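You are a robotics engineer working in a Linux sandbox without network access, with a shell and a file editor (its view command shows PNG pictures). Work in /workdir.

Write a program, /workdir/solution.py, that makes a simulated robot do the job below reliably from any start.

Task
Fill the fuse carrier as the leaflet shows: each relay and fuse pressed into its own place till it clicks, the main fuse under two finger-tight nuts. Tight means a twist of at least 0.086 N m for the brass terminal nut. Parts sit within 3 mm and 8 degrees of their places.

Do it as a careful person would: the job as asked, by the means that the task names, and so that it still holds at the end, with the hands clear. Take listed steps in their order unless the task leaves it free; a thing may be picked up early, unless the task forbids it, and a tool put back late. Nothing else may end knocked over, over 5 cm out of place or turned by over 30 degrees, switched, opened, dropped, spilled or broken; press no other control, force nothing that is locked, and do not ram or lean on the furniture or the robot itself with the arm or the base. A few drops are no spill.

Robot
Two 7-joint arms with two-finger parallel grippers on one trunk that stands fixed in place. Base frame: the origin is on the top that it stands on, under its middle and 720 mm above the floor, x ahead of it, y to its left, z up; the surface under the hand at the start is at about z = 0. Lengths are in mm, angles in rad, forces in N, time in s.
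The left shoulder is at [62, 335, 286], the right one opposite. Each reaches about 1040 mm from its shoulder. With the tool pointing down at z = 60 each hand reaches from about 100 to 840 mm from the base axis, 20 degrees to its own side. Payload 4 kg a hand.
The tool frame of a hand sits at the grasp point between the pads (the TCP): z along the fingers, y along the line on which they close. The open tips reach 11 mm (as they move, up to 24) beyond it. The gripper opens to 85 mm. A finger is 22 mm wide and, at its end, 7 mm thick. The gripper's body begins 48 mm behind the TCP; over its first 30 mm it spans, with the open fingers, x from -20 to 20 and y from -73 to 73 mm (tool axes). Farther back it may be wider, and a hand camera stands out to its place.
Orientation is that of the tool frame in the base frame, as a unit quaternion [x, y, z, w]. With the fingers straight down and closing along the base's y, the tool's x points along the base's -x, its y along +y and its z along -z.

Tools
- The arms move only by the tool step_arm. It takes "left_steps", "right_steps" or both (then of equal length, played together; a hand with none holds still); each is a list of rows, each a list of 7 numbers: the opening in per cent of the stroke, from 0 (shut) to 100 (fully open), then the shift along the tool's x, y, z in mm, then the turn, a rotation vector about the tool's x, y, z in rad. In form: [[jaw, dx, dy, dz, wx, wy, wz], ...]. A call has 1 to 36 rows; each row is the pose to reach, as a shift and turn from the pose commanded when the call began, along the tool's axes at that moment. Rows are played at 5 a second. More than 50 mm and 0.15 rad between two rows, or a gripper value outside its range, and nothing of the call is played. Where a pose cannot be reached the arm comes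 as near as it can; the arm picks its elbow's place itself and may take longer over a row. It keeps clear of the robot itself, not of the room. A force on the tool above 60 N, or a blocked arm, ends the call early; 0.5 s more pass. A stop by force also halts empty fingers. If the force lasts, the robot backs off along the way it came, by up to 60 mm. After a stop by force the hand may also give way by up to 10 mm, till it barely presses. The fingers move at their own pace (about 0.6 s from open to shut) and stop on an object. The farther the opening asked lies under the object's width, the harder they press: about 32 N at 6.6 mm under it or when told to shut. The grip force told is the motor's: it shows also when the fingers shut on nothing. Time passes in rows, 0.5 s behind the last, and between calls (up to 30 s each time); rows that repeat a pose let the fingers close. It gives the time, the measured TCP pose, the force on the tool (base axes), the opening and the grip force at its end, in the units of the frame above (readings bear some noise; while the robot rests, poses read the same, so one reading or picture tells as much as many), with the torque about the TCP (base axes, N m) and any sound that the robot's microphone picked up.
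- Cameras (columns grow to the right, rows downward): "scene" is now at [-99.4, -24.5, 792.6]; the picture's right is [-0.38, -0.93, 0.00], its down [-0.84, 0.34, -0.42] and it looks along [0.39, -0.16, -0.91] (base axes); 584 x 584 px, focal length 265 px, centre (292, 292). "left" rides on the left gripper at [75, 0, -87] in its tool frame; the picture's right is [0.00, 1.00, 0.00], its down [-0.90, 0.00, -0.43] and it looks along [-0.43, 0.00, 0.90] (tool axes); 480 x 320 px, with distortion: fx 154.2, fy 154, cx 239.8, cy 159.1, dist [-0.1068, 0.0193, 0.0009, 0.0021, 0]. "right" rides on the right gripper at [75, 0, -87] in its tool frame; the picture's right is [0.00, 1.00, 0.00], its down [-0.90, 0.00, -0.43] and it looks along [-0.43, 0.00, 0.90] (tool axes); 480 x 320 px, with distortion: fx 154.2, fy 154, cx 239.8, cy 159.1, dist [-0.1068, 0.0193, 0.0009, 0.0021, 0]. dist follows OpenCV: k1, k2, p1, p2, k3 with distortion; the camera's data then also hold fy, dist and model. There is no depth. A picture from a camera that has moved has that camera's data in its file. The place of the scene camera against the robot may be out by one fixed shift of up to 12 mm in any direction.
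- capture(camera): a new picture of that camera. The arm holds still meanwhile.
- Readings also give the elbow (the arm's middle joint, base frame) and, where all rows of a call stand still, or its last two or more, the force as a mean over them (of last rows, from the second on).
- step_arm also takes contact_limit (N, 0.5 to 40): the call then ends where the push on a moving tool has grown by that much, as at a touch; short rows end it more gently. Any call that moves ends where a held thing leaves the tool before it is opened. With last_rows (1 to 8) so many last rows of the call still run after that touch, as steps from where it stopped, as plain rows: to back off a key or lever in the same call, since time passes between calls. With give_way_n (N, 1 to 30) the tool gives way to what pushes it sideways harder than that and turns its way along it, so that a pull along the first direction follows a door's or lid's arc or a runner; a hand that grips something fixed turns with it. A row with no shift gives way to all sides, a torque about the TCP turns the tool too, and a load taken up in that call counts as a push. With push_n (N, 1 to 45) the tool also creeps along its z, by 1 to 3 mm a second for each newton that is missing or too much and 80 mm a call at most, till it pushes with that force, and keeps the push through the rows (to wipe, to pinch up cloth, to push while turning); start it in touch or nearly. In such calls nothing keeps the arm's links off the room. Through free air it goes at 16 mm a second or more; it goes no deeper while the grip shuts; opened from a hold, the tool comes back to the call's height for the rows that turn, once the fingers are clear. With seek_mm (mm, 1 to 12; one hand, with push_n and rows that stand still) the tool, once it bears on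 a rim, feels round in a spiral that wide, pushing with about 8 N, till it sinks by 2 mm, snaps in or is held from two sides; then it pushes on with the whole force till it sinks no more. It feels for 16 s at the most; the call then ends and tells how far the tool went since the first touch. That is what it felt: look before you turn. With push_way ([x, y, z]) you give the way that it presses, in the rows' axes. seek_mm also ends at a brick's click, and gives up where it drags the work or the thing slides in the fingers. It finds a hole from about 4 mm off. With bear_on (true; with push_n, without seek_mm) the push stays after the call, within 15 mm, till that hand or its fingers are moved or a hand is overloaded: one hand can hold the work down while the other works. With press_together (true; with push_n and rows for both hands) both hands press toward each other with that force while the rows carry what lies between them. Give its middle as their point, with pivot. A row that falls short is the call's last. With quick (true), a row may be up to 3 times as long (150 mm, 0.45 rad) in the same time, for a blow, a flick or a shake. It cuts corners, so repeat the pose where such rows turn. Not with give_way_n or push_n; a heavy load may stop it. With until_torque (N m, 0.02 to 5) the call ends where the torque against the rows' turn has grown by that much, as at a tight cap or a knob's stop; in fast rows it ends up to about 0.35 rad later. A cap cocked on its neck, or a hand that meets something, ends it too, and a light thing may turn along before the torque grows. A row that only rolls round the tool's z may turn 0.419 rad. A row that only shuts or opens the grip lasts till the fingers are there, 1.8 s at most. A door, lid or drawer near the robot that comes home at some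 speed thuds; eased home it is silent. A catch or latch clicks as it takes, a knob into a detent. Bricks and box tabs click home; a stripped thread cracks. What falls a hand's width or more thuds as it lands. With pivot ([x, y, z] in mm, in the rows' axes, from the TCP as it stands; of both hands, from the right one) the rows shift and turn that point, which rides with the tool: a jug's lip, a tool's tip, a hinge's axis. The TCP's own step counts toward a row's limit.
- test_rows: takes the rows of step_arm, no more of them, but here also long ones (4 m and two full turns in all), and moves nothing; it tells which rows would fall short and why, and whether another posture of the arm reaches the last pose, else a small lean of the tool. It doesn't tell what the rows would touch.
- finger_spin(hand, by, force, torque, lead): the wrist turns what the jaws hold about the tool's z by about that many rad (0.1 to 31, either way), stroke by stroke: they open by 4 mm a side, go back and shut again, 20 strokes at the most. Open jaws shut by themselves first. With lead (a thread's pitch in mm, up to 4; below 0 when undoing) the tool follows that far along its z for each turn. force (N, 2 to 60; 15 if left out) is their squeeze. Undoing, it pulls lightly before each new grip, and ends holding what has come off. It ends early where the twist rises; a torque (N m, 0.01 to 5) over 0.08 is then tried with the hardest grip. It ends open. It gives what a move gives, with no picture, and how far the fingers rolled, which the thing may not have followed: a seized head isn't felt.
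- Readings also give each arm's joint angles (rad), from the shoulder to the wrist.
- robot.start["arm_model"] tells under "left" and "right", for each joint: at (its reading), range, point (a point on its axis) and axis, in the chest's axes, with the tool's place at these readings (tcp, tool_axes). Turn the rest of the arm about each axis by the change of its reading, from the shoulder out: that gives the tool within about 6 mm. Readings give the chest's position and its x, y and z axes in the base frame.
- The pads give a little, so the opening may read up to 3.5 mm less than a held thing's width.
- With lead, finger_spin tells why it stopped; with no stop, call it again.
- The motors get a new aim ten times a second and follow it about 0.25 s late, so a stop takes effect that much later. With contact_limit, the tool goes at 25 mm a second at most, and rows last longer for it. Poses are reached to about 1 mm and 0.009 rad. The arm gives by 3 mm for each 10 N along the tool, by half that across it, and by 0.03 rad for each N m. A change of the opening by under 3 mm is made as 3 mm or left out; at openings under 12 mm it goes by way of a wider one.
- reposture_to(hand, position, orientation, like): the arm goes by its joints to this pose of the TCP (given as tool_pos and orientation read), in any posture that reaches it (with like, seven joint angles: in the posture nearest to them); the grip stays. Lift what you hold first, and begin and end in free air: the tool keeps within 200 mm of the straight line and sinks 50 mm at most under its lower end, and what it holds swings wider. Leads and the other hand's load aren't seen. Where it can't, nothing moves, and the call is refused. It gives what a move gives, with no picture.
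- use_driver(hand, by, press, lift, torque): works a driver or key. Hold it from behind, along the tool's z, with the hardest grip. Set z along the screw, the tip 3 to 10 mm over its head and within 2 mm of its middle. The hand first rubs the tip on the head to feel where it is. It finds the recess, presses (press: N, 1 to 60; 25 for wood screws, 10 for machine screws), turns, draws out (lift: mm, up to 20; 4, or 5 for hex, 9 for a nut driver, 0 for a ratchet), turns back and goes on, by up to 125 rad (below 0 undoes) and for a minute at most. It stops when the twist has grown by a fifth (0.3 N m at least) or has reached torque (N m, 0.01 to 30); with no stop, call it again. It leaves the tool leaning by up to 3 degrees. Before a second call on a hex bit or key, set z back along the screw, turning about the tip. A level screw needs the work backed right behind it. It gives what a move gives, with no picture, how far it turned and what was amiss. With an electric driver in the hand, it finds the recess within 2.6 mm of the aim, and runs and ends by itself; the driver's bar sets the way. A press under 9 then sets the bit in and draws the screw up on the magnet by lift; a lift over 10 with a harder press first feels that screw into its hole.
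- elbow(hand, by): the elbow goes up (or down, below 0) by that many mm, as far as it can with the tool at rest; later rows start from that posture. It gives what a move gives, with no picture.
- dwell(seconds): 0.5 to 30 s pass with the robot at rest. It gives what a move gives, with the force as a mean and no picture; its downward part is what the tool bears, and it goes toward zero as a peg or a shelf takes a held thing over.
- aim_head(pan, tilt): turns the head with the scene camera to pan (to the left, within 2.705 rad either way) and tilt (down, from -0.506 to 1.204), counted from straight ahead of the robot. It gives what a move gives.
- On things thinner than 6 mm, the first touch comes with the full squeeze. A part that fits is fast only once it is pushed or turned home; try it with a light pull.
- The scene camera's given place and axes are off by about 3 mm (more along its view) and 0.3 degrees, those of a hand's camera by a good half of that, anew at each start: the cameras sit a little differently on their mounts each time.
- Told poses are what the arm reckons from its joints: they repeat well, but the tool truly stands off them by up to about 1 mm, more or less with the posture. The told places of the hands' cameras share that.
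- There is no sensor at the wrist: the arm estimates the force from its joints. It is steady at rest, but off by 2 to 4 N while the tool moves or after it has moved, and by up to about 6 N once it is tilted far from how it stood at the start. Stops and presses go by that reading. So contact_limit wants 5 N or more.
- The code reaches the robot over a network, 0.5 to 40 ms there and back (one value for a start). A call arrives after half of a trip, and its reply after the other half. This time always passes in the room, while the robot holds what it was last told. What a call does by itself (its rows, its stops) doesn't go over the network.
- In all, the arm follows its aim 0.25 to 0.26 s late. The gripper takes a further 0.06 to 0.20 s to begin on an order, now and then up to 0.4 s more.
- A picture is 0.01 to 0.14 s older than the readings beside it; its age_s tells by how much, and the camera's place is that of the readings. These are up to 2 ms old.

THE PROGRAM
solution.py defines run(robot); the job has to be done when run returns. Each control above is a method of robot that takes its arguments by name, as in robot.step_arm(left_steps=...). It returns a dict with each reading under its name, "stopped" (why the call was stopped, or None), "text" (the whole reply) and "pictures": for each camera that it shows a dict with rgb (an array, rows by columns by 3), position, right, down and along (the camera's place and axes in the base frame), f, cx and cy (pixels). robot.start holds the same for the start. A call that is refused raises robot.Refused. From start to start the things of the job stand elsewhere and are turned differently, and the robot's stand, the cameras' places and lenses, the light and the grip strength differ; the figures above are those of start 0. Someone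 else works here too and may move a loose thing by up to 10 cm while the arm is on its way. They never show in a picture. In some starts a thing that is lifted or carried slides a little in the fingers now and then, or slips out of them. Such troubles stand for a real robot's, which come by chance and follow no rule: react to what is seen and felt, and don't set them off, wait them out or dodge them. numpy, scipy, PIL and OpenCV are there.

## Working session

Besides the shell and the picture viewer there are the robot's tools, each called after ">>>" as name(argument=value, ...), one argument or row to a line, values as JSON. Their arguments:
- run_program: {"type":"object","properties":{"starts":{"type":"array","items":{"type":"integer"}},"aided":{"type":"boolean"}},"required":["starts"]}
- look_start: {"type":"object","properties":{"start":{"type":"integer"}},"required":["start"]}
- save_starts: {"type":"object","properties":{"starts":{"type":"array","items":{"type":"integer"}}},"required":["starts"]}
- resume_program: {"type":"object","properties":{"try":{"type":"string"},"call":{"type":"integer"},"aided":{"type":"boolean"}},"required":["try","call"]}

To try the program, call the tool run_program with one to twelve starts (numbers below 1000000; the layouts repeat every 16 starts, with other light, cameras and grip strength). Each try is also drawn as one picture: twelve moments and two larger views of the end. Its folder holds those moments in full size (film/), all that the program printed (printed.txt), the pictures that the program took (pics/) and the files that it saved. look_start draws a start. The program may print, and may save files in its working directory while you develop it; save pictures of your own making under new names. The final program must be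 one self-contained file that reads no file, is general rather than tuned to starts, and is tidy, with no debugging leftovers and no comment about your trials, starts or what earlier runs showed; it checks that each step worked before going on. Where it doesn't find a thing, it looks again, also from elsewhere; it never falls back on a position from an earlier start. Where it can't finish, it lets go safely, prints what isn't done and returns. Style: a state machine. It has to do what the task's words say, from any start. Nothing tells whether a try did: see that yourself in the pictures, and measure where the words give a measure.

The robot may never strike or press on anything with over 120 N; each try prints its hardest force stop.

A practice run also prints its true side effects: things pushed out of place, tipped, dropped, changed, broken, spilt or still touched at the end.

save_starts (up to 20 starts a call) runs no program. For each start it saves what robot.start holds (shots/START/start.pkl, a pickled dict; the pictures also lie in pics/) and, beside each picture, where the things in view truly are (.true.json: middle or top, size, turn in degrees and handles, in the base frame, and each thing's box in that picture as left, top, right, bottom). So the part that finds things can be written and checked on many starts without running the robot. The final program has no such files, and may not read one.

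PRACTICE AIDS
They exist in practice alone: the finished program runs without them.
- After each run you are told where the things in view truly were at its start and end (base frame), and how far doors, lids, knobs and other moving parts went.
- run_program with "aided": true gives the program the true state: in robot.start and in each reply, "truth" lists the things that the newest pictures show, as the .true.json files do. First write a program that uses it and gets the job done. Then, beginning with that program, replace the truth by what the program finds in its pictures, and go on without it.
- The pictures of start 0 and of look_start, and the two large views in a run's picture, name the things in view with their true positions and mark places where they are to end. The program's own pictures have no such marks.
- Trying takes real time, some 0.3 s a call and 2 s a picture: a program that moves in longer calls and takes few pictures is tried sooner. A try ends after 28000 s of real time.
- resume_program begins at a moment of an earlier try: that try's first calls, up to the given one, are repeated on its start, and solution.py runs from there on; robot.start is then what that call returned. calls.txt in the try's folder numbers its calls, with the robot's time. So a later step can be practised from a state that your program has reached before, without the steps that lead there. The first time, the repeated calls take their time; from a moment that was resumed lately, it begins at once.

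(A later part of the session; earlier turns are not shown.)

```bash
cd /workdir; cat src/15_shapes.py; cat dev/many.sh dev/lg.sh dev/ed.py
```

```text
# ---------------------------------------------------------------- shapes

class Solid:
    """A box, or with a radius a cylinder about its frame's z."""

    def __init__(self, frame, half, radius=0.0, material=None):
        self.frame, self.half, self.radius, self.material = frame, np.array(half, float), radius, material

    def placed(self, frame):
        return Solid(frame @ self.frame, self.half, self.radius, self.material)

    def corners(self, margin=0.0):
        if self.radius:
            angles = np.arange(12) * math.pi / 6
            ring = (self.radius + margin) * np.c_[np.cos(angles), np.sin(angles)]
        else:
            ring = (self.half[:2] + margin) * [(-1, -1), (1, -1), (1, 1), (-1, 1)]
        height = self.half[2] + margin
        return apply(self.frame, np.c_[np.vstack([ring, ring]), np.repeat([-height, height], len(ring))])


def block(x, y, half_x, half_y, low, high, material=None):
    return Solid(pose((x, y, (low + high) / 2)), (half_x, half_y, (high - low) / 2), 0, material)


def disc(x, y, radius, low, high, material=None):
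    return Solid(pose((x, y, (low + high) / 2)), (0, 0, (high - low) / 2), radius, material)


def rod(start, end, radius):
    span = np.subtract(end, start)
    return Solid(pose(start + span / 2, turn_onto(Z, span)), (0, 0, np.linalg.norm(span) / 2), radius)


def placed(solids, frame):
    return [solid.placed(frame) for solid in solids]


class Bulk:
    """Many solids, for distance queries."""

    def __init__(self, solids):
        self.solids = solids
        frames = np.array([solid.frame for solid in solids]).reshape(-1, 4, 4)
        self.axes = frames[:, :3, :3].transpose(1, 2, 0).astype(np.float32)
        self.origins = np.einsum("bi,bij->jb", frames[:, :3, 3], frames[:, :3, :3]).astype(np.float32)
        self.halves = np.array([solid.half for solid in solids], np.float32).reshape(-1, 3).T
        self.radii = np.array([solid.radius for solid in solids], np.float32)

    def distances(self, points, which=slice(None)):
        """A table of the distances from points to solids."""
        points, axes = np.reshape(points, (-1, 3)).astype(np.float32), self.axes[:, :, which]
        local = (points @ axes.reshape(3, -1)).reshape(len(points), 3, axes.shape[2])
        out = np.maximum(np.abs(local - self.origins[:, which]) - self.halves[:, which], 0) ** 2
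        return np.sqrt(np.maximum(np.sqrt(out[:, 0] + out[:, 1]) - self.radii[which], 0) ** 2 + out[:, 2])

    def distance(self, points):
        """Each point's distance from the nearest solid; zero inside one."""
        return self.distances(points).min(axis=1, initial=1e4).reshape(np.shape(points)[:-1])

    def near(self, point, reach):
        return Bulk([solid for solid, far in zip(self.solids, self.distances(point)[0]) if far < reach])


class Kind:
    """A sort of part. Its frame sits in the middle of its outer box, turned as in the carrier."""

    def __init__(self, name, solids, marks, rests, seat, entry, symmetry):
        self.name, self.solids = name, solids
        self.marks = marks          # flat patches on it: holes and print
        self.rests = rests          # the directions that may point up when it lies; the likeliest comes first
        self.seat = seat            # height of its middle over the carrier's top when it is home
        self.entry = entry          # how far it sinks from the rim of its place
        self.symmetry = symmetry    # how many turns about z fit the place
        self.corners = np.vstack([solid.corners() for solid in solids])
        core = np.vstack([solid.corners() for solid in solids if solid.material != "metal"])
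        self.low, self.high = core.min(axis=0), core.max(axis=0)


MAIN = Kind("main fuse",
            [block(0, 0, 12.7, 9.5, -6.5, 6.5, "body")]
            + [block(x, 0, 10.8, 8, -3.3, -1.8, "metal") for x in (-23.5, 23.5)],
            [disc(x, 0, 4.6, -3.3, -1.8, "hole") for x in (-25.4, 25.4)], (Z, Y), 8.6, 16.2, 2)
NUT = Kind("nut", [disc(0, 0, 7.1, -3.5, 5.5, "body"), disc(0, 0, 8.5, -5.5, -3.5, "body")],
           [disc(0, 0, 3.8, z - 0.01, z + 0.01, "hole") for z in (-5.5, 5.5)], (Z, X), 12.6, 5.5, 4)
RELAY = Kind("relay",
             [block(0, 0, 14, 14, -7.5, 18.5, "body"), block(8, 0, 0.4, 3.15, -18.5, -7.5, "metal")]
             + [block(x, y, 3.15, 0.4, -18.5, -7.5, "metal") for x, y in ((0, 8.4), (0, -8.4), (-8.4, 0))],
             [block(-8.8, 0, 2.5, 11.3, 18.49, 18.51, "print")], (-Y, X, Z, -Z), 7.5, 11.0, 1)
CARTRIDGE = Kind("cartridge fuse", [block(0, 0, 6, 7, -13.5, 11.3, "body"), block(0, 0, 6, 7, 11.3, 13.5, "cap")],
                 [], (X, Y, Z, -Z), -1.0, 14.5, 2)
BLADE = Kind("blade fuse",
             [block(0, 0, 14.6, 4.5, -4.5, 17.1, "body")]
             + [block(x, 0, 4, 0.4, -17.1, -4.5, "metal") for x in (-8, 8)], [], (-Y, X, Z, -Z), 4.5, 12.6, 2)

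# The leaflet's steps in their order: kind, colour and place (x ahead, y to the left) on the carrier.
LEAFLET = (
    [(MAIN, "red", 0, -107.5), (NUT, "brass", -25.4, -107.5), (NUT, "brass", 25.4, -107.5)]
    + [(RELAY, colour, 40, 76 - 45 * i) for i, colour in enumerate(("black", "grey", "black", "blue"))]
    + [(CARTRIDGE, colour, 45 - 45 * i, 119) for i, colour in enumerate(("pink", "green", "yellow"))]
    + [(BLADE, colour, -35, 81 - 23 * i)
       for i, colour in enumerate(("green", "yellow", "red", "orange", "yellow", "blue", "green"))])

# The carrier's frame lies in the middle of its top. Openings are x, y and their half sizes.
CARRIER_HEIGHT = 42.0
OPENINGS = np.array(
    [(x, y, 7, 8) for kind, _, x, y in LEAFLET if kind is CARTRIDGE]
    + [(x + dx, y + dy, hx, hy) for kind, _, x, y in LEAFLET if kind is RELAY
       for dx, dy, hx, hy in ((0, 8.4, 4.4, 1.7), (0, -8.4, 4.4, 1.7), (8, 0, 1.7, 4.4), (-8.4, 0, 4.4, 1.7))]
    + [(x + dx, y, 5.3, 1.7) for kind, _, x, y in LEAFLET if kind is BLADE for dx in (-8, 8)])
HOUSING = block(0, 0, 68.5, 135, -36, 0)
STUDS = [disc(x, y, radius, 0, high) for kind, _, x, y in LEAFLET if kind is NUT
         for radius, high in ((9, 5), (4, 21.5))]
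CABLE = np.array([(64, 50, -12), (88, 44, -14), (108, 22, -20), (118, 0, -24), (120, -42, -24)], float)
CARRIER = ([HOUSING, block(0, 0, 71.5, 157, -42, -36)]
           + [disc(x, y, 6, -36, -31) for x in (-58, 58) for y in (-147, 147)]
           + [rod(a - 3 * unit(b - a), b + 3 * unit(b - a), 9) for a, b in zip(CABLE, CABLE[1:])])

# The rack's frame lies in the middle of its top, the leaflet's in the middle of its foot.
RACK = block(0, 0, 56.5, 83, -18, 0)
RACK_HEIGHT = 18.0
SHEET_SLOPE = pose(rotation=turn(-0.94 * Y))
SHEET = block(160, 0, 172, 224, -6, 6).placed(SHEET_SLOPE)
LEAFLET_STAND = [SHEET, block(120, 0, 75, 224, 0, 60), block(160, 0, 35, 224, 60, 170)]

# The robot's own post and mast, in the base frame.
POST = [disc(0, 0, 49, 0, 80), block(-16, 0, 95, 24, 76, 106), rod((-30, 0, 100), (-140, 0, 740), 40),
        block(-150, 0, 70, 100, 740, 850)]

CAMERA_MOUNT = pose((75, 0, -87.2), Rotation.from_matrix(
    np.array([Y, (-0.9026, 0, -0.4305), (-0.4305, 0, 0.9026)]).T).as_matrix())
FULL_GAP = 85.0
PAD_HALF = 11.0


def tip_reach(gap):
    """How far the finger tips stand beyond the TCP at an opening."""
    return math.sqrt(57.5 ** 2 - (gap / 2 - 5.7) ** 2) - 33


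@functools.lru_cache(maxsize=None)
def hand_solids(gap):
    """The gripper and its camera in the tool frame; the fingers come first."""
    tip, half = tip_reach(gap), gap / 2
    finger = [(11, half, half + 7.5, tip - 5, tip), (11, half, half + 12.5, tip - 31, tip - 5),
              (14, half, half + 22, tip - 38, tip - 31), (20, half, half + 35, tip - 48, tip - 38),
              (20, min(half, 10), min(half + 50, 66 + 0.11 * gap), -48, tip - 48)]
    return ([block(0, side * (inner + outer) / 2, x, (outer - inner) / 2, low, high)
             for x, inner, outer, low, high in finger for side in (-1, 1)]
            + [block(0, 0, 20, 66 + 0.1 * gap, -85, -48), block(0, 0, 22, 45, -100, -85), block(0, 0, 41, 45, -145, -100),
               block(-41, 0, 14, 19, -119, -81), block(55, 0, 15, 8, -125, -100), block(86, 0, 18, 14, -114, -80)])


@functools.lru_cache(maxsize=None)
def hand_bulk(gap):
    return Bulk(hand_solids(gap))


@functools.lru_cache(maxsize=None)
def hand_skin(gap):
    """Points on the hand's skin, closest on the fingers, with the extra room that each of them wants.

    They are sorted into cells, for which the middles and reaches are given as well.
    """
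    points = []
    for solid in hand_solids(gap):
        step = 3.7 if solid.frame[2, 3] > tip_reach(gap) - 31 else 11
        axes = [np.linspace(-half, half, math.ceil(2 * half / step) + 1) for half in solid.half]
        grid = np.stack(np.meshgrid(*axes), axis=-1).reshape(-1, 3)
        points.append(apply(solid.frame, grid[(np.abs(grid) == solid.half).any(axis=1)]))
    points = np.vstack(points)
    extra = np.clip(0.15 * (tip_reach(gap) - points[:, 2] - 35), 0, 12)
    size = np.where(extra > 0, 50, 13)[:, None]
    middles, cell = np.unique((np.floor(points / size) + 0.5) * size, axis=0, return_inverse=True)
    cell = cell.ravel()
    reaches = ndimage.maximum(np.linalg.norm(points - middles[cell], axis=1) + extra, cell, range(len(middles)))
    return points, extra, cell, middles, reaches


def hand_clearance(tool, gap, bulk, enough=3.5):
    """How much room the hand has in a pose, up to what is enough."""
    points, extra, cell, middles, reaches = hand_skin(round(gap))
    close = bulk.distances(apply(tool, middles)) < reaches[:, None] + enough
    rows = close.any(axis=1)[cell]
    if not rows.any():
        return enough
    return min(enough, (bulk.distances(apply(tool, points[rows]), close.any(axis=0)).min(axis=1) - extra[rows]).min())


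#!/bin/bash
# usage: many.sh script starts...
sc=$1; shift; export OMP_NUM_THREADS=1
printf '%s\n' "$@" | xargs -P2 -I{} sh -c "timeout 500 python3 /workdir/dev/$sc.py {} > /workdir/tmp/f{}.txt 2>&1"
for s in "$@"; do echo "== $s"; grep -v '^layout' /workdir/tmp/f$s.txt | sed -E 's/(find ){3,}/find* /g; s/ (fuse )?for \([^)]*\)//' | cut -c1-200 | uniq | head -${N:-9}; done
#!/bin/bash
# usage: lg.sh run from to  (sim seconds)
awk -v a=$2 -v b=$3 '$1+0>=a && $1+0<=b' /workdir/runs/$1*/log.txt | grep -v "${4:-XXXX}" | sed -E "s/stopped( in row [0-9]+)? \((left|right) hand\):/STOP/; s/the force on the tool changed.*/touch/; s/; the commanded.*//; s/the (left|right) tool went since the first touch/went/; s/[{}']//g; s/ +/ /g; s/\[ /[/g; s/contact_limit: /cl/; s/step_a/s/; s/repost/R/" | cut -c1-${W:-200}
def sub(f,a,b):
    f='/workdir/src/'+[x for x in __import__('os').listdir('/workdir/src') if x.startswith(f)][0] if '/' not in f else f
    s=open(f).read(); assert s.count(a)==1,(f,s.count(a),a[:80]); open(f,'w').write(s.replace(a,b))
def between(f,a,b,new):
    """replaces from the start of a up to the start of b"""
    f='/workdir/src/'+[x for x in __import__('os').listdir('/workdir/src') if x.startswith(f)][0] if '/' not in f else f
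    s=open(f).read(); assert s.count(a)==1,(f,s.count(a),a); i=s.index(a); j=s.index(b,i+1) if b else len(s); open(f,'w').write(s[:i]+new+s[j:])
```

```bash
cd /workdir; cat src/40_parts.py
```

```text
# ---------------------------------------------------------------- finding the parts

# Colours as shares of red, green and blue, after the picture is balanced on the bench's top.
TOP_TONE = np.array([0.787, 1.0, 0.796], np.float32)
SHARES = {"red": (0.68, 0.17, 0.15), "orange": (0.595, 0.305, 0.1), "brass": (0.485, 0.375, 0.14),
          "yellow": (0.495, 0.41, 0.095), "green": (0.195, 0.555, 0.25), "blue": (0.14, 0.28, 0.58),
          "pink": (0.425, 0.262, 0.313)}
PLAIN = ("black", "grey")


def hue_and_strength(shares):
    """Polar coordinates of colours about a point between grey and the top's green."""
    shares = np.asarray(shares, np.float32)
    red, green, blue = np.moveaxis(shares - np.float32((0.322, 0.354, 0.324)), -1, 0)
    a, b = (2 * red - green - blue) / math.sqrt(6), (green - blue) / math.sqrt(2)
    return np.arctan2(b, a), np.hypot(a, b)


class Tints:
    """What each pixel of a view says for and against the parts' materials."""

    def __init__(self, view, top_colour):
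        tone = view.rgb * (TOP_TONE / top_colour)
        soft = cv2.GaussianBlur(tone, (0, 0), 0.6) + 0.03
        shares = soft / soft.sum(axis=2, keepdims=True)
        self.hue, self.strength = hue_and_strength(shares)
        green, light = shares[..., 1] - 1 / 3, tone.mean(axis=2)
        weight = ((np.abs(green - 0.05) < 0.028) & (self.strength < 0.09) & (light > 0.4) & (view.bare > 0))

        def nearby(values, usual):
            sums = [cv2.GaussianBlur(cv2.resize(image, None, fx=0.25, fy=0.25, interpolation=cv2.INTER_AREA), (0, 0), 4)
                    for image in (values * weight, weight.astype(np.float32))]
            return cv2.resize((sums[0] + 0.01 * usual) / (sums[1] + 0.01), light.shape[::-1])

        self.light = light / nearby(light, TOP_TONE.mean())
        self.whiteness = tone.min(axis=2)
        self.vivid = ramp(self.strength, 0.06, 0.12)
        green = green / nearby(green, 0.052)
        self.glaring_green = ramp(green * np.minimum(self.light, 1.6), 1.5, 2.0) * ramp(green, 1.0, 1.3)
        self.top = (ramp(green, 0.25, 0.75) * ramp(self.light, 0.25, 0.45) * ramp(self.light, 1.7, 1.3)
                    * ramp(self.strength, 0.17, 0.1) * (1 - self.glaring_green))
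        self.free, self.bare = view.free.astype(np.float32), (view.bare | view.rack_top).astype(np.float32)
        wooden = self.hue[(view.rack > 0) & (np.abs(self.hue - 0.46) < 0.15) & (self.strength > 0.1)]
        wooden = ramp(np.abs(self.hue - (np.median(wooden) if len(wooden) > 200 else 0.46)), 0.12, 0.06)
        self.wood = view.rack * np.where(view.rack_top, wooden * ramp(self.strength, 0.36, 0.3),
                                         np.maximum(wooden, ramp(self.strength, 0.22, 0.16)))
        root = cv2.GaussianBlur(np.sqrt(tone + 0.02), (0, 0), 0.5)
        self.slopes = [cv2.Sobel(root, -1, *way, ksize=1) / 2 for way in ((1, 0), (0, 1))]
        self.cache = {}

    def own(self, colour):
        """How surely each pixel has a colour."""
        if colour in PLAIN:
            return (1 - self.top) * (1 - self.vivid) * self.bare
        off = np.abs(wrap(self.hue - hue_and_strength(SHARES[colour])[0]))
        own = ramp(off, 0.36, 0.2) * self.vivid
        if colour == "green":
            own = np.maximum(own * ramp(self.strength, 0.1, 0.17), ramp(off, 0.6, 0.4) * self.glaring_green)
        if colour in ("orange", "brass", "yellow"):
            own *= 1 - self.wood
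        if colour == "blue":
            own *= np.maximum(self.bare, ramp(self.strength, 0.17, 0.22))
        return own * self.free

    def evidence(self, colour):
        """Two channels from -1 to 1: for a body of a colour, and for metal or white."""
        if colour not in self.cache:
            own, pale = self.own(colour), (1 - self.top) * (1 - self.vivid)
            other = 0.3 * self.free * (self.vivid if colour in PLAIN else 1)
            against = self.top * self.free
            if colour == "brass":
                own = np.maximum(own, 0.8 * pale * ramp(self.light, 1.2, 1.6) * self.bare)
            body = own - (1 - own) * np.maximum(against, other)
            metal = 0.7 * (pale * self.bare - np.maximum(against, self.vivid * self.free) * (1 - pale))
            self.cache[colour] = np.dstack([body, metal]).astype(np.float32)
        return self.cache[colour]


PAINTS = {"body": (255, 0), "print": (255, 0), "metal": (0, 255), "cap": (0, 255), "hole": (0, 0)}


@functools.lru_cache(maxsize=None)
def paint_list(kind):
    solids = kind.solids + kind.marks
    corners = [solid.corners() for solid in solids]
    return solids, np.vstack(corners), np.cumsum([0] + [len(c) for c in corners])


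def paint(view, kind, frame):
    """How a part would show: its cover of the pixels by body and by metal, and where that patch begins."""
    solids, corners, ends = paint_list(kind)
    pixels = view.project(apply(frame, corners))
    low = np.floor(pixels.min(axis=0)).astype(int) - 1
    width, height = np.minimum(np.ceil(pixels.max(axis=0)).astype(int) + 2 - low, 200)
    fine = np.round(((pixels - low + 0.5) * 4 - 0.5) * 4).astype(np.int32)
    canvas = np.zeros((4 * height, 4 * width, 2), np.uint8)
    eye = (view.eye - frame[:3, 3]) @ frame[:3, :3]

    def layer(i):
        """The body lies at 0; what sticks out of a face is before or behind it as that face is seen or not."""
        centre = solids[i].frame[:3, 3]
        if i == 0:
            return 0
        axis = np.abs((centre - solids[0].frame[:3, 3]) / (solids[0].half + solids[0].radius)).argmax()
        outward = np.sign(centre[axis] - solids[0].frame[axis, 3])
        before = outward * (eye[axis] - solids[0].frame[axis, 3]) > solids[0].half[axis] + solids[0].radius * (axis < 2)
        return i if before else i - len(solids)

    for i in sorted(range(len(solids)), key=layer):
        cv2.fillConvexPoly(canvas, cv2.convexHull(fine[ends[i]:ends[i + 1]]), PAINTS[solids[i].material], shift=2)
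    return cv2.resize(canvas, (width, height), interpolation=cv2.INTER_AREA).astype(np.float32) / 255, low


def patch(image, low, shape):
    """A piece of an image, with zeros beyond its border."""
    out = np.zeros(tuple(shape[:2]) + image.shape[2:], np.float32)
    x0, y0 = np.maximum(low, 0)
    x1, y1 = np.minimum(low + shape[1::-1], image.shape[1::-1])
    if x1 > x0 and y1 > y0:
        out[y0 - low[1]:y1 - low[1], x0 - low[0]:x1 - low[0]] = image[y0:y1, x0:x1]
    return out


def support(views, kind, colour, frame):
    """The evidence for a part in a frame, and the most that the views could give, both in pixels."""
    total = most = 0.0
    for view in views:
        cover, low = paint(view, kind, frame)
        total += float((cover * patch(view.tints.evidence(colour), low, cover.shape)).sum())
        most += float((cover[..., 0] * patch(view.tints.free, low, cover.shape)).sum()
                      + 0.4 * (cover[..., 1] * patch(view.tints.bare, low, cover.shape)).sum())
    return total, most


@functools.lru_cache(maxsize=None)
def edge_list(kind):
    """Points on a part's edges, with the edges' directions and the normals of the faces that meet there."""
    rows = []
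    for solid in kind.solids + kind.marks:
        centre, half = solid.frame[:3, 3], solid.half
        if solid.radius:
            for out, side in itertools.product(spins(np.arange(18) * math.pi / 9, 2)[:, 0], (Z, -Z)):
                inward = -1 if solid.material == "hole" else 1
                rows.append((centre + solid.radius * out + half * side, np.cross(Z, out), inward * out, side))
            continue
        for axis, one, two in itertools.product(range(3), (1, -1), (1, -1)):
            along, a, b = np.roll(np.eye(3), -axis, axis=0) * [[1], [one], [two]]
            count = int(half[axis] / (1.3 if half.min() > 2 else 2.2))
            rows += [(centre + half * (a + b + along * (2 * k + 1 - count) / count), along, a, b) for k in range(count)]
    return np.array(rows).transpose(1, 0, 2)


def edge_gauge(views, kind, frame):
    """A function that tells, for frames near a given one, how sharply the views show a part's edges (0 to 1)."""
    points, ways, ones, twos = edge_list(kind)
    body, probes = Bulk(kind.solids), []
    for view in views:
        sight = apply(inverse(frame), view.eye) - points
        sight /= np.linalg.norm(sight, axis=1, keepdims=True)
        seen = np.maximum((sight * ones).sum(axis=1), (sight * twos).sum(axis=1)) > 0.03
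        seen &= (body.distance(points + np.array([1, 3, 6, 10, 15, 22])[:, None, None] * sight) > 0).all(axis=0)
        seen &= view.shows(apply(frame, points))
        run = view.project(apply(frame, points + ways)) - view.project(apply(frame, points))
        if seen.any():
            probes.append((view, points[seen], (run / (np.linalg.norm(run, axis=1, keepdims=True) + 0.05))[seen]))

    def sharpness(trial):
        values = []
        for view, local, run in probes:
            across, down = (view.sample(slope, apply(trial, local)[None], cv2.INTER_CUBIC)[0] for slope in view.tints.slopes)
            step = np.linalg.norm(across * run[:, 1:] - down * run[:, :1], axis=1)
            values.append(step / (step + 0.12))
        return float(np.concatenate(values).mean()) if values else 0.0

    return sharpness


@functools.lru_cache(maxsize=None)
def relay_print():
    """The stripe and the "12 V" on a relay's top at a pixel to the millimetre; rows go with x, columns with y."""
    canvas = np.zeros((280, 260), np.uint8)
    for stroke in ([(206, 184), (189, 194), (189, 134)], [(91, 194), (65, 134), (39, 194)],
                   [(163, 182), (153, 193), (136, 193), (129, 176), (162, 136), (125, 136)]):
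        cv2.polylines(canvas, [np.array(stroke)], False, 255, 13)
    cv2.rectangle(canvas, (16, 24), (242, 73), 255, -1)
    return cv2.GaussianBlur(cv2.resize(canvas, (26, 28), interpolation=cv2.INTER_AREA).astype(np.float32), (0, 0), 0.8)


def print_match(views, kind, frame, play=7):
    """The views' votes for the print on a relay's top, each 0.2 at the most; a bare face votes against it.

    A print that shows aside from its place, within some play, counts for less.
    """
    top, votes = frame @ pose(Z * (RELAY.high[2] + 0.5)), 0.0
    points = level_grid(top, np.arange(-13.5 - play, 14 + play), np.arange(-12.5 - play, 13 + play))
    aside = np.maximum(np.hypot(*np.mgrid[-play:play + 1, -play:play + 1]) - 1, 0)
    for view in views if kind is RELAY else ():
        sight = ramp(unit(view.eye - top[:3, 3]) @ top[:3, 2] / view.scale(top[:3, 3]), 0.2, 0.55)
        seen = sight > 0 and view.shows(points)
        if sight > 0 and seen[play:-play, play:-play].mean() > 0.65:
            white = view.sample(view.tints.whiteness, points)
            white = np.log(cv2.GaussianBlur(np.where(seen, white, np.median(white[seen])), (0, 0), 0.6) + 0.05)
            stripe, text = (cv2.matchTemplate(white[a:b + 2 * play, 1:-1], relay_print()[a:b, 1:-1], cv2.TM_CCOEFF_NORMED)
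                            for a, b in ((1, 10), (12, 23)))
            match = np.minimum(cv2.dilate(stripe, np.ones((3, 3))) - 0.1, text)
            votes += 0.2 * sight * max((np.minimum((match - 0.4) / 0.3, 1) - 0.08 * aside).max(), -0.6)
    return votes


def gauge(views, thing, frame):
    """A function that rates frames near a given one by a part's edges and colours."""
    sharpness, size = edge_gauge(views, thing.kind, frame), max(support(views, *thing.sort, thing.frame)[1], 1)
    return lambda trial: sharpness(trial) + 0.25 * support(views, *thing.sort, trial)[0] / size


def turns_of(thing):
    """The frames in which a part's body takes up about the same room as now; the present one comes first."""
    core, size = pose((thing.kind.low + thing.kind.high) / 2), thing.kind.high - thing.kind.low
    rotations = sorted(Rotation.create_group("O").as_matrix().round(), key=np.trace, reverse=True)
    return [thing.frame @ core @ pose(rotation=rotation) @ inverse(core) for rotation in rotations
            if np.abs(np.abs(rotation) @ size - size).max() < 2.5]


def best_turn(views, thing, frames):
    """Of frames that fit a part's body alike, the one that pins, cap and print bear out; in doubt the first.

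    A face counts as bare only if it shows no print in any turn.
    """
    votes = np.array([print_match(views, thing.kind, frame) for frame in frames])
    ups = np.array([frame[:3, 2] for frame in frames])
    alike = ups @ ups.T > 0.9
    rates = np.maximum(votes, np.minimum(np.where(alike, votes, -1).max(axis=1), 0)) + 0.02 * alike[0]
    rates[0] += 0.02
    return frames[np.argmax(rates + [gauge(views, thing, frame)(frame) for frame in frames])]


def resting_frames(kind, ground):
    """The turns in which a part may lie on a level top, each with its height and the index of that way to lie."""
    for index, up in enumerate(kind.rests):
        rotation = turn_onto(up, Z)
        height = -(kind.corners @ up).min()
        if ground == RACK_HEIGHT and kind is BLADE and up[2] > 0:
            height = kind.seat
        half_turn = abs(up[2]) > 0.5 or kind is MAIN
        yaws = [0] if kind is NUT and half_turn else np.arange(12 if half_turn else 24) * math.pi / 12
        for yaw in yaws:
            yield index, pose(Z * (ground + height), turn(Z * yaw) @ rotation)


def ground_under(view, pixel, room):
    """Where the ray of a pixel meets the top that it shows."""
    for frame, half in room.tops():
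        point = view.hit(pixel, frame[2, 3] + 6)
        if (np.abs(apply(inverse(frame), point)[:2]) < half - 3).all():
            return frame[2, 3]
    return 0.0


def guesses(view, pixel, ground, sort):
    """The best frame of a sort of part near a pixel for each way that it may lie, with its evidence."""
    kind, colour = sort
    evidence, best = view.tints.evidence(colour), {}
    for index, frame in resting_frames(kind, ground):
        core = apply(frame, (kind.low + kind.high) / 2)
        centre = view.hit(pixel, core[2])
        frame = moved(frame, centre - core)
        cover, low = paint(view, kind, frame)
        play = math.ceil(7 / view.scale(centre))
        field = patch(evidence, low - play, np.add(cover.shape[:2], 2 * play))
        match = cv2.matchTemplate(field, cover, cv2.TM_CCORR)
        if match.max() > best.get(index, (0,))[0]:
            shift = np.array(np.unravel_index(match.argmax(), match.shape)[::-1]) - play
            best[index] = (match.max(), moved(frame, view.hit(pixel + shift, core[2]) - centre))
    return [(value * (0.9 if index else 1), index, frame) for index, (value, frame) in best.items()]


def settled(views, sort, frame):
    """Refines the frame of a part that lies flat, by its colours."""
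    def frame_at(v):
        return twisted(moved(frame, (v[0], v[1], 0)), Z * v[2])

    return frame_at(climb(lambda v: support(views, *sort, frame_at(v))[0], np.zeros(3), (1.5, 1.5, 0.1), 2)[0])


def sharpen(views, thing, props):
    """Refines a lying part's frame by its edges and rates it. Near one of the props it may lean or lie higher."""
    kind, frame = thing.kind, thing.frame
    if kind is RELAY:
        frame = best_turn(views, thing, [other for other in turns_of(thing) if (other[2, 2] > 0.7) == (frame[2, 2] > 0.7)])
    ground, rating = apply(frame, kind.corners)[:, 2].min(), gauge(views, thing, frame)
    ray = thing.middle - np.mean([view.eye for view in views], axis=0)

    def frame_at(v):
        x, y, yaw, lift, *lean = np.pad(v, (0, 6 - len(v)))
        trial = twisted(twisted(moved(frame, (x, y, 0)), Z * yaw), (*lean, 0))
        return moved(trial, ray / ray[2] * (ground + abs(lift) - apply(trial, kind.corners)[:, 2].min()))

    def score(v):
        stray = 0.005 * abs(v[3]) + 0.04 * math.hypot(*v[4:]) if len(v) > 3 else 0
        return rating(frame_at(v)) - stray

    best = climb(score, np.zeros(3), (0.8, 0.8, 0.06), 3)[0]
    if props.distance(apply(frame, kind.corners)).min() < 4:
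        leans = itertools.product((0, 0.25, -0.25, 0.5, -0.5), repeat=2)
        starts = [(*best, 0, *lean) for lean in leans] + [(*best, lift, 0, 0) for lift in (6, 12, 18)]
        best = max((climb(score, start, (0.8, 0.8, 0.06, 1.5, 0.1, 0.1), 3) for start in
                    sorted(starts, key=score)[-2:]), key=lambda result: result[1])[0]
    thing.frame = frame_at(best)
    return score(best) + print_match(views, kind, thing.frame)


def colours_of(view, blob):
    """The colours that a blob of pixels may have, each with a weight."""
    tints = view.tints
    strength = tints.strength[blob]
    if np.median(tints.vivid[blob]) < 0.5:
        light = np.median(tints.light[blob])
        return {"black": ramp(light, 1.7, 0.7) ** 0.5, "grey": ramp(light, 0.55, 0.95) ** 0.5}
    sound = strength >= np.percentile(strength, 60)
    hue = np.angle((strength * np.exp(1j * tints.hue[blob]))[sound].sum())
    return {colour: 1 - (wrap(hue - hue_and_strength(shares)[0]) / 0.55) ** 2 for colour, shares in SHARES.items()}


def identify(views, blob, room):
    """The parts and ways to lie that a blob of the first view may show, the best first."""
    view = views[0]
    depth = cv2.distanceTransform(blob.astype(np.uint8), cv2.DIST_L2, 3)
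    pixel = np.array(ndimage.center_of_mass(np.maximum(depth - 0.6 * depth.max(), 0))[::-1])
    weights, ground = colours_of(view, blob), ground_under(view, pixel, room)
    sorts = [sort for sort in room.wanted() if weights.get(sort[1], 0) > 0.5]
    ranked = sorted(((value * weights[sort[1]], index, sort, frame) for sort in sorts
                     for value, index, frame in guesses(view, pixel, ground, sort)), key=lambda guess: -guess[0])
    things = []
    for rough, index, sort, frame in ranked[:3 + len(views)]:
        if rough > 0.65 * ranked[0][0]:
            frame = settled(views, sort, frame)
            total, most = support(views, *sort, frame)
            things.append(Thing(*sort, frame, total / max(most, 1)))
            things[-1].weight = total * weights[sort[1]] * (0.9 if index else 1)
    things.sort(key=lambda thing: -thing.weight)
    for thing in things:
        thing.others, thing.blur = sorts, view.scale(thing.middle)
    return things if things and things[0].merit > 0.4 else []


def blobs_in(view, room):
    """Masks of the patches that may be loose parts, the most vivid colours first, each with its place."""
    tints = view.tints
    clear = 1 - view.cover(room.fitted_solids() + placed(STUDS, room.carrier) + placed([SHEET], room.leaflet), 2.5)
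    for colours, least in ((("green",), 70), (("blue",), 70), (("red", "pink"), 70), (("yellow", "brass"), 60),
                           (("orange",), 70), (("black",), 380)):
        mask = (np.max([tints.own(colour) for colour in colours], axis=0) > 0.5) & (clear > 0)
        mask = cv2.morphologyEx(mask.astype(np.uint8), cv2.MORPH_CLOSE, np.ones((3, 3), np.uint8))
        count, labels, stats, centres = cv2.connectedComponentsWithStats(mask)
        for i in np.nonzero(stats[1:, 4] > 8)[0] + 1:
            place = view.hit(centres[i], 6)
            if room.on_bench(place, 0) and least < stats[i, 4] * view.scale(place) ** 2 < 9000:
                yield labels == i, place


def sees_well(view, places, mask=None):
    """Which places on the bench a view shows from above, near enough and with their surroundings."""
    around = np.asarray(places)[..., None, :] + [(14, 0, 0), (-14, 0, 0), (0, 14, 0), (0, -14, 0)]
    return (view.slant(places) < 0.9) & (view.scale(places) < 2.9) & view.shows(around, mask).all(axis=-1)


def take_stock(view, room):
    """Brings the list of loose parts up to date with a view."""
    taken = np.zeros_like(view.free)
    for thing in list(room.loose):
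        total, most = support([view], *thing.sort, thing.frame)
        if sees_well(view, thing.middle, view.bare) and (total < 0.2 * most or view.scale(thing.middle) < 0.7 * thing.blur):
            room.loose.remove(thing)
        else:
            taken |= view.cover(thing.solids(), 4)
    for blob, place in blobs_in(view, room):
        for _ in range(2):
            rest = blob & (taken == 0)
            if rest.sum() < 0.35 * blob.sum() or not sees_well(view, place):
                break
            found = identify([view], rest, room)
            if not found or any(apart(found[0].frame, other.frame)[0] < 8 for other in room.loose):
                break
            room.loose.append(found[0])
            taken |= view.cover(found[0].solids(), 4)


def examine(views, thing, room):
    """What two near views show at the place of a loose part, or None."""
    for view, second in (views, views[::-1]):
        others = view.cover([solid for other in room.loose if other is not thing for solid in other.solids()], 0)
        near = view.cover([disc(*thing.middle[:2], 22, thing.middle[2] - 8, thing.middle[2] + 14)], 0) > others
        blobs = [blob & (others == 0) for blob, _ in blobs_in(view, room) if (blob & near).sum() > 0.25 * blob.sum()]
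        for blob in sorted(blobs, key=lambda blob: -(view.tints.own(thing.colour) * blob * near).sum())[:2]:
            found = identify([view, second], blob, room)
            if found:
                props, most = Bulk(room.solids(but=thing)[1:]), found[0].weight
                return max((one for one in found if one.weight > 0.7 * most),
                           key=lambda one: sharpen(views, one, props) + 0.6 * one.weight / most)
    return None


def judge_shade(views, thing, wanted):
    """Lets the views vote on whether a relay is black or grey. Glare and shadow, which mislead, keep a vote small."""
    points = level_grid(pose(thing.top), *[np.arange(-8, 9, 2)] * 2)
    lights = [np.percentile(view.sample(view.tints.light, points), 30) for view in views if view.shows(points).all()]
    thing.shade += float((np.clip((np.array(lights) - 1.04) / 0.38, -1, 1) ** 3).sum())
    if (RELAY, PLAIN[thing.shade > 0]) in wanted:
        thing.colour = PLAIN[thing.shade > 0]


def held_frame(views, thing, tool, gap):
    """Where a held part sits. It is taken to be where it was, unless the views clearly show otherwise.

    It may lie another way round, or have slid and swung between the pads. One view only tells a relay's turn.
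    """
    size = thing.kind.high - thing.kind.low
    turns = [frame for frame in turns_of(thing) if abs(np.abs(tool[:3, 1] @ frame[:3, :3]) @ size - gap) < 1]
    telling = (RELAY, CARTRIDGE, BLADE) if len(views) > 1 else (RELAY,)
    frame = best_turn(views, thing, turns) if turns and thing.kind in telling else thing.frame
    if len(views) == 1:
        return frame
    rating, pivot = gauge(views, thing, frame), apply(tool, Z * (tip_reach(gap) - 5))

    def frame_at(v):
        swing = turn(tool[:3, 1] * v[0] / 25)
        return pose(pivot + swing @ (frame[:3, 3] - pivot) + tool[:3, ::2] @ v[1:], swing @ frame[:3, :3])

    def score(v):
        return rating(frame_at(v)) + print_match(views, thing.kind, frame_at(v)) - 0.003 * np.linalg.norm(v)

    starts = sorted(itertools.product((0, -5, 5, -10, 10), *[(0, -2.5, 2.5, -5, 5)] * 2), key=score)[-3:]
    best, top = max((climb(score, start, np.ones(3), 3) for start in starts), key=lambda result: result[1])
    unmoved = max(map(score, itertools.product((0, -1.2, 1.2), repeat=3)))
    return frame_at(best) if top > unmoved + 0.03 else frame
```

```bash
cd /workdir; cat src/25_room.py; cat dev/patch.py
```

```text
# ---------------------------------------------------------------- what stands and lies about

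class Thing:
    """A part that has been seen."""

    def __init__(self, kind, colour, frame, merit=0.0):
        self.kind, self.colour, self.frame = kind, colour, frame
        self.merit = merit          # how well the pictures bear it out, from 0 to 1
        self.weight = 0.0           # the same in pixels
        self.others = ()            # the other sorts that it might be
        self.blur = 0.0             # millimetres to a pixel in the best picture of it
        self.shade = 0.0            # of a relay: the votes for grey, less those for black
        self.examined = 0           # how often it was seen from close by and from two sides
        self.failures = 0           # tries to take it that came to nothing

    @property
    def middle(self):
        return self.frame[:3, 3]

    @property
    def top(self):
        """The point of its upper side that lies over the middle of its body."""
        middle, half = (self.kind.low + self.kind.high) / 2, (self.kind.high - self.kind.low) / 2
        return apply(self.frame, middle) + Z / (np.abs(self.frame[2, :3]) / half).max()

    @property
    def sort(self):
        return self.kind, self.colour

    @property
    def name(self):
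        return f"{self.colour} {self.kind.name}"

    def solids(self):
        return placed(self.kind.solids, self.frame)


class Room:
    """The bench and all that is known to be on it."""

    def __init__(self, shoulders):
        self.columns = [disc(x, y, radius, low, z + high) for x, y, z in shoulders
                        for radius, low, high in ((50, 0, 0), (62, z - 55, 60))]
        self.bench = None           # lowest and highest x and y
        self.carrier = self.leaflet = self.rack = None
        self.loose = []
        self.fitted = {}

    def furniture(self):
        known = ((CARRIER + STUDS, self.carrier), (LEAFLET_STAND, self.leaflet), ([RACK], self.rack))
        return [solid for shape, frame in known if frame is not None for solid in placed(shape, frame)]

    def fixtures(self):
        return POST + self.columns + self.furniture()

    def berth(self):
        """The room to leave round the leaflet, which a touch would push away."""
        shape = [Solid(solid.frame, solid.half + 25) for solid in LEAFLET_STAND]
        return [] if self.leaflet is None else placed(shape, self.leaflet)

    def bounds(self):
        """The top, and walls round the bench's far edge and its sides."""
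        if self.leaflet is None:
            return [block(0, 0, 3000, 3000, -500, 0), block(1000, 0, 500, 3000, 0, 280)]
        (_, right), (far, left) = self.bench + [[12], [-12]]
        return [block(0, 0, 3000, 3000, -500, 0), block(far + 500, 0, 500, 3000, 0, 2000),
                block(0, right - 500, 3000, 500, 0, 2000), block(0, left + 500, 3000, 500, 0, 2000)]

    def fitted_solids(self):
        return [solid for thing in self.fitted.values() for solid in thing.solids()]

    def solids(self, but=None):
        loose = [solid for thing in self.loose if thing is not but for solid in thing.solids()]
        return self.bounds() + self.fixtures() + self.fitted_solids() + loose

    def wanted(self):
        """The sorts of the parts that aren't home yet."""
        return list(dict.fromkeys(line[:2] for step, line in enumerate(LEAFLET) if step not in self.fitted))

    def in_doubt(self, thing):
        """Whether a part is a relay that might still be either black or grey."""
        return (thing.colour in PLAIN and all((RELAY, colour) in self.wanted() for colour in PLAIN)
                and abs(thing.shade) < 0.9 and thing.examined < 4)

    def forget_doubles(self, thing):
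        """Drops the entries close to a part that may well be other sightings of it."""
        self.loose = [other for other in self.loose
                      if other is thing or thing.sort not in other.others or apart(other.frame, thing.frame)[0] > 30]

    def place(self, step):
        """The frame of a step's part when it is home."""
        kind, _, x, y = LEAFLET[step]
        return self.carrier @ pose((x, y, kind.seat))

    def hidden(self, target, tool):
        """How far the fixtures stand between a hand's camera and a part at a point, from 0 to 1."""
        eye = apply(tool, CAMERA_MOUNT[:3, 3])
        line = np.linspace(target + 30 * unit(eye - target), eye, 30)
        return float(ramp(Bulk(self.fixtures()).distance(line).min(), 14, 4))

    def on_bench(self, points, margin):
        flat = np.asarray(points)[..., :2]
        return ((flat > self.bench[0] + margin) & (flat < self.bench[1] - margin)).all(axis=-1)

    def tops(self):
        """The raised level faces that a part may lie on: their frames and half sizes."""
        faces = ((self.carrier, HOUSING.half[:2]), (self.rack, RACK.half[:2]))
        return [(frame, half) for frame, half in faces if frame is not None]




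# ================================================================ development logging
import pickle, time, traceback
np.set_printoptions(precision=1, suppress=True, linewidth=220)
LOG = open('log.txt', 'w', buffering=1); DUMP = open('looks.pkl', 'wb'); JOINTS = open('joints.txt', 'w', buffering=1)
class G: job = None; truth = []; n = 0; state = ''; calls = 0
def clock(): return G.job.rig.readings.get('clock', 0) if G.job else 0
def log(*a): print('%6.1f' % clock(), *a, file=LOG)
def plain_thing(t): return (t.kind.name, t.colour, t.frame.copy(), t.merit, t.blur, t.examined)
def nearest_truth(p):
    if not G.truth: return None
    return min(G.truth, key=lambda t: np.linalg.norm(np.array(t['centre']) - p))
def versus(thing):
    t = nearest_truth(thing.middle); f = thing.frame
    s = '%s m%.2f at %s z%s' % (thing.name, thing.merit, thing.middle, f[:3, 2].round(2).tolist())
    if t:
        e = thing.middle - t['centre']; ok = t['name'].startswith(thing.name) or thing.kind is MAIN and 'main' in t['name'] or thing.kind is NUT and 'nut' in t['name']
        s += ' | %s err %s yaw %s tilt %s%s' % ('' if ok else t['name'], e, t['yaw'], t['tilt'], '' if ok and np.linalg.norm(e) < 5 else ' WRONG')
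    return s
_call = Rig.call
def call(self, name, **kw):
    G.calls += 1; t0 = clock(); q0 = np.array(self.readings.get(kw.get('hand', 'left') + '_joint angles'))
    try: _call(self, name, **kw)
    except Trouble as e: log('   refused', name, e); raise
    hand = kw.get('hand') or ('left' if 'left_steps' in kw else 'right'); r = self.readings
    extra = [x for x in r['text'].split('\n') if not x.startswith(('clock', 'left_', 'right_', 'chest', 'head', 'right joints', 'left joints'))]
    opts = {k: v for k, v in kw.items() if k in ('contact_limit', 'push_n', 'seek_mm', 'by', 'until_torque')}
    if name == 'reposture_to':
        q = np.array(r[hand + '_joint angles']); span = np.abs(q - q0).max()
        extra = ['span %.2f off %.2f dt %.1f' % (span, np.abs(q - kw['like']).max(), clock() - t0)] + extra
        print(G.calls, hand, q0.tolist(), q.tolist(), np.round(kw['like'], 3).tolist(), '%.2f' % (clock() - t0), sep=';', file=JOINTS)
    log('    #%d' % G.calls, name[:6], hand[0], len(kw.get(hand + '_steps', ())), opts or '', np.array(r[hand + '_tool_pos']), 'gap', r[hand + '_finger_gap'],
        'F', np.array(r[hand + '_wrist_force']), 'j7 %.2f' % r[hand + '_joint angles'][6], *extra)
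Rig.call = call
def picture(self):
    G.calls += 1
    r = self.rig.robot.capture(camera=self.hand); G.truth = r.get('truth') or []; p = r['pictures'][self.hand]; room = self.rig.room
    rec = dict(n=G.n, call=G.calls, hand=self.hand, state=G.state, step=G.job.step, truth=G.truth, picture={**p, 'rgb': cv2.imencode('.png', p['rgb'])[1]},
               readings={k: v for k, v in self.rig.readings.items() if k not in ('pictures', 'truth')},
               arms=[(a.mount_error, a.top_colour, a.load and plain_thing(a.load), a.grip) for a in self.rig.arms],
               room=(room.bench, room.carrier, room.leaflet, room.rack, [plain_thing(t) for t in room.loose], list(room.fitted)),
               thing=G.job.thing and plain_thing(G.job.thing))
    pickle.dump(rec, DUMP); DUMP.flush(); log('    #%d' % G.calls, 'look', G.n, self.hand); G.n += 1
    return p
Arm.picture = picture
_stock = take_stock
def take_stock(view, room):
    before = list(room.loose); _stock(view, room)
    for t in before:
        if t not in room.loose: log('  - gone', t.name, t.middle)
    for t in room.loose:
        if t not in before: log('  + new', versus(t))
_examine = examine
def examine(views, thing, room):
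    t = _examine(views, thing, room); log('  examine', thing.name, thing.middle, '->', t and versus(t)); return t
_mg = Job.measure_grip
def measure_grip(self, views):
    arm = self.holder; g0 = arm.grip.copy(); _mg(self, views); d = arm.grip[:3, 3] - g0[:3, 3]
    log('  grip moved', d, 'turned', np.degrees(turn_of(arm.grip[:3, :3] @ g0[:3, :3].T)), versus(self.thing), 'x%s' % self.thing.frame[:3, 0].round(2).tolist())
Job.measure_grip = measure_grip
_fit = fit_carrier
def fit_carrier(views, sightings, carrier, a, b):
    c, m = _fit(views, sightings, carrier, a, b); t = [t for t in G.truth if 'carrier' in t['name']]
    log('  carrier', [len(p) for p, _ in sightings], c[:3, 3], 'yaw %.2f' % np.degrees(turn_of(c[:3, :3])[2]), 'mount', m[:3, 3], np.degrees(turn_of(m[:3, :3])), t and (t[0]['centre'], t[0]['yaw']))
    return c, m
def wrap_state(name):
    f = getattr(Job, name)
    def g(self):
        G.state = name; h = self.holder
        log('STATE', name, self.title(self.step) if name in ('find', 'done', 'give_up') else '', 'step', self.step, h.hand if h else '', 'cpu %.0f' % time.process_time())
        if name == 'line_up' or name == 'carry': log('  grasp w %.1f' % self.grasp.width, 'tip', apply(inverse(h.grip), Z * tip_reach(self.grasp.width)), 'z', inverse(h.grip)[:3, 2].round(2).tolist(), 'y', inverse(h.grip)[:3, 1].round(2).tolist(), self.grasp.rough)
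        if clock() > TIME_LIMIT and name not in ('report', 'finish'): return self.report
        try: return f(self)
        except Trouble as e: log('TROUBLE', e); raise
    setattr(Job, name, g)
for _n in STATES.split(): wrap_state(_n)
def run(robot):
    G.job = Job(robot)
    if ONLY: G.job.to_do = list(ONLY); G.job.rounds = 5
    try: G.job.run()
    except Exception: log(traceback.format_exc()); print(traceback.format_exc()[-600:])
    log('END cpu %.0f' % time.process_time(), 'rss', __import__('resource').getrusage(0).ru_maxrss // 1000)
```

```bash
cd /workdir; cat dev/z10.py; python3 dev/z10.py 020 | head -60
```

```text
# all presses: travel and force
import glob,re,sys,numpy as np
for f in sorted(glob.glob('/workdir/runs/%s*/log.txt'%sys.argv[1])):
    T=open(f).read().split('\n')
    for i,l in enumerate(T):
        if 'STATE press_home' in l:
            rows=[]
            for x in T[i+1:]:
                if 'STATE' in x: break
                rows.append(x)
            P=[np.array(re.findall(r'\[([-\d. ]+)\] gap',x)[0].split(),float) for x in [T[i-1]]+rows if '] gap' in x]
            k=[j for j,x in enumerate(rows) if 'snap' in x]
            if not k: continue
            j=k[0]; dt=float(rows[j].split()[0])-float((rows[j-1] if j else l).split()[0]); d=P[j+1]-P[0]
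            F=re.findall(r'F \[([-\d. ]+)\]',rows[j])[0]
            kind='seek' if 'seek' in rows[j] else 'push' if 'push_n' in rows[j] else 'lower'
            print(f.split('/')[3][9:],l.split()[0],'step',l.split()[4],kind,'n',j,'dt %.1f'%dt,'dxy %.1f'%np.hypot(*d[:2]),'dz %.1f'%d[2],'F',F)
120 562.4 step 3 push n 1 dt 2.5 dxy 1.7 dz -16.2 F -5.6 -8.3 31.6
120 789.6 step 4 push n 2 dt 2.6 dxy 1.8 dz -16.6 F  8.4 -3.4 30.5
120 874.4 step 5 push n 1 dt 2.5 dxy 0.6 dz -16.2 F -4.4  7.  31.6
120 930.9 step 6 push n 2 dt 2.5 dxy 1.2 dz -13.5 F -3.  -3.8 31.6
120 1019.4 step 7 seek n 1 dt 4.0 dxy 0.8 dz -19.9 F  0.5 -0.8  3.9
120 1200.2 step 8 push n 2 dt 2.5 dxy 2.0 dz -19.5 F -3.5 -8.1 31.4
120 1269.8 step 9 seek n 1 dt 3.8 dxy 0.7 dz -20.1 F -1.   0.1  3.2
120 1348.5 step 10 push n 1 dt 2.5 dxy 0.8 dz -17.7 F -2.3 -8.2 32.8
120 1462.0 step 11 seek n 1 dt 3.5 dxy 0.7 dz -19.9 F 0.  0.9 1.7
120 1553.2 step 12 push n 1 dt 2.5 dxy 1.9 dz -21.7 F -1.5  2.3 31.3
120 1620.4 step 13 seek n 1 dt 4.1 dxy 0.2 dz -23.7 F  0.1 -0.3  2.5
120 1720.1 step 14 seek n 1 dt 6.8 dxy 1.6 dz -18.4 F 0.9 1.8 0.9
120 1896.3 step 15 push n 1 dt 2.5 dxy 2.7 dz -21.3 F -5.2  4.  31.5
120 1969.1 step 16 seek n 1 dt 6.2 dxy 0.8 dz -20.0 F 0.3 0.9 2.6
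39 582.4 step 3 push n 1 dt 2.5 dxy 1.7 dz -16.0 F  4.1 -3.2 31.6
39 653.5 step 4 push n 1 dt 2.5 dxy 0.4 dz -16.5 F -2.2 10.8 31.8
39 727.3 step 5 push n 1 dt 2.5 dxy 0.6 dz -16.4 F -4.1 11.6 31.8
39 799.3 step 6 push n 1 dt 2.5 dxy 1.0 dz -14.2 F -5.6 14.9 32.7
39 885.5 step 7 seek n 1 dt 4.2 dxy 1.7 dz -20.5 F -0.4 -0.2  2.7
39 962.0 step 8 push n 1 dt 2.5 dxy 0.8 dz -19.5 F -1.7  7.2 31.1
39 1037.2 step 9 seek n 1 dt 3.7 dxy 0.5 dz -21.0 F -1.1  0.7  3.6
39 1095.8 step 10 push n 1 dt 2.5 dxy 0.1 dz -16.5 F -1.9  9.4 30.9
39 1156.3 step 11 push n 1 dt 2.5 dxy 3.4 dz -20.3 F -2.1  4.3 31.5
39 1221.8 step 12 push n 1 dt 2.5 dxy 2.4 dz -20.1 F -1.1  6.2 31.4
39 1312.3 step 13 push n 1 dt 2.5 dxy 2.9 dz -19.6 F -1.7  7.4 30.8
39 1387.4 step 14 seek n 1 dt 3.4 dxy 0.2 dz -20.5 F 0.1 0.5 1.3
39 1494.5 step 15 push n 1 dt 2.5 dxy 3.8 dz -19.9 F -1.5  6.  30.3
39 1559.4 step 16 push n 1 dt 2.5 dxy 3.5 dz -22.8 F -3.1  6.1 30.9
41 658.8 step 3 push n 1 dt 2.5 dxy 0.4 dz -17.0 F -2.3  5.9 33.5
41 727.3 step 4 push n 1 dt 2.5 dxy 0.9 dz -16.0 F -4.5 -4.4 31. 
41 801.7 step 5 push n 1 dt 2.5 dxy 1.1 dz -14.2 F -8.1  4.5 32.6
41 1017.9 step 6 push n 1 dt 2.5 dxy 0.6 dz -17.4 F -2.9  5.2 31.9
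41 1085.6 step 7 push n 1 dt 2.5 dxy 1.8 dz -21.4 F -0.3 -7.1 31.8
41 1151.6 step 8 push n 1 dt 2.5 dxy 1.0 dz -21.4 F -1.8 -8.5 31. 
41 1302.6 step 9 seek n 1 dt 4.2 dxy 2.0 dz -20.0 F -0.4 -1.4  3.3
41 1373.4 step 10 seek n 1 dt 3.8 dxy 2.0 dz -16.9 F -1.2 -1.1  2.4
41 1444.7 step 11 push n 1 dt 2.5 dxy 2.4 dz -22.0 F -1.1 -4.  31.8
41 1561.4 step 12 push n 1 dt 2.5 dxy 1.3 dz -19.2 F -4.8  2.7 31.8
41 1634.8 step 13 push n 1 dt 2.5 dxy 1.5 dz -20.8 F  0.3 -4.7 32.7
41 1700.7 step 14 push n 1 dt 2.5 dxy 2.1 dz -20.3 F -5.6  3.6 31. 
41 1794.4 step 15 seek n 1 dt 6.5 dxy 1.4 dz -21.6 F  0.8 -0.2  1.9
41 1912.8 step 16 push n 1 dt 2.5 dxy 1.4 dz -19.9 F -3.1  4.5 31.2
43 583.3 step 3 push n 1 dt 2.6 dxy 1.1 dz -17.9 F  2.7 -8.5 33.3
43 658.8 step 4 push n 1 dt 2.5 dxy 0.7 dz -16.7 F -1.7  6.7 31.2
43 752.8 step 5 push n 1 dt 2.5 dxy 0.1 dz -17.0 F -2.8  8.4 32. 
43 839.7 step 6 push n 1 dt 2.5 dxy 0.5 dz -15.6 F  0.1  7.1 29.8
43 910.9 step 7 seek n 1 dt 3.9 dxy 0.8 dz -18.5 F  0.9 -2.8  1.1
43 983.3 step 8 seek n 1 dt 3.8 dxy 1.2 dz -19.4 F -0.3  1.3  4.7
43 1042.2 step 9 seek n 1 dt 3.9 dxy 1.0 dz -19.9 F  1.1 -1.7  1.2
43 1111.0 step 10 push n 1 dt 2.5 dxy 0.6 dz -18.8 F  0.6  4.2 31.3
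43 1183.6 step 11 push n 1 dt 2.5 dxy 1.3 dz -19.0 F  0.4 -9.  30.8
43 1551.2 step 12 push n 1 dt 2.5 dxy 1.0 dz -17.5 F  0.8 -6.3 31.8
43 1934.5 step 13 push n 1 dt 2.6 dxy 0.9 dz -18.5 F -0.7  5.7 30.5
43 2004.5 step 14 push n 1 dt 2.5 dxy 0.8 dz -18.1 F  0.3  5.4 32.1
43 2119.8 step 15 push n 1 dt 2.5 dxy 0.4 dz -18.1 F  2.8  3.  32. 
43 2190.0 step 16 push n 1 dt 2.6 dxy 0.5 dz -18.2 F  1.9 -6.7 32.1
43 2274.3 step 11 seek n 1 dt 3.7 dxy 0.3 dz -17.7 F 1.6 0.5 0.4
44 625.9 step 3 push n 1 dt 2.5 dxy 0.1 dz -16.7 F -5.1 -2.  31.4
44 696.2 step 4 seek n 1 dt 3.1 dxy 1.2 dz -14.9 F 1.  1.7 2.3
44 808.9 step 5 push n 1 dt 2.5 dxy 0.7 dz -16.9 F -1.2 13.3 30.7Exception ignored on flushing sys.stdout:
BrokenPipeError: [Errno 32] Broken pipe
```

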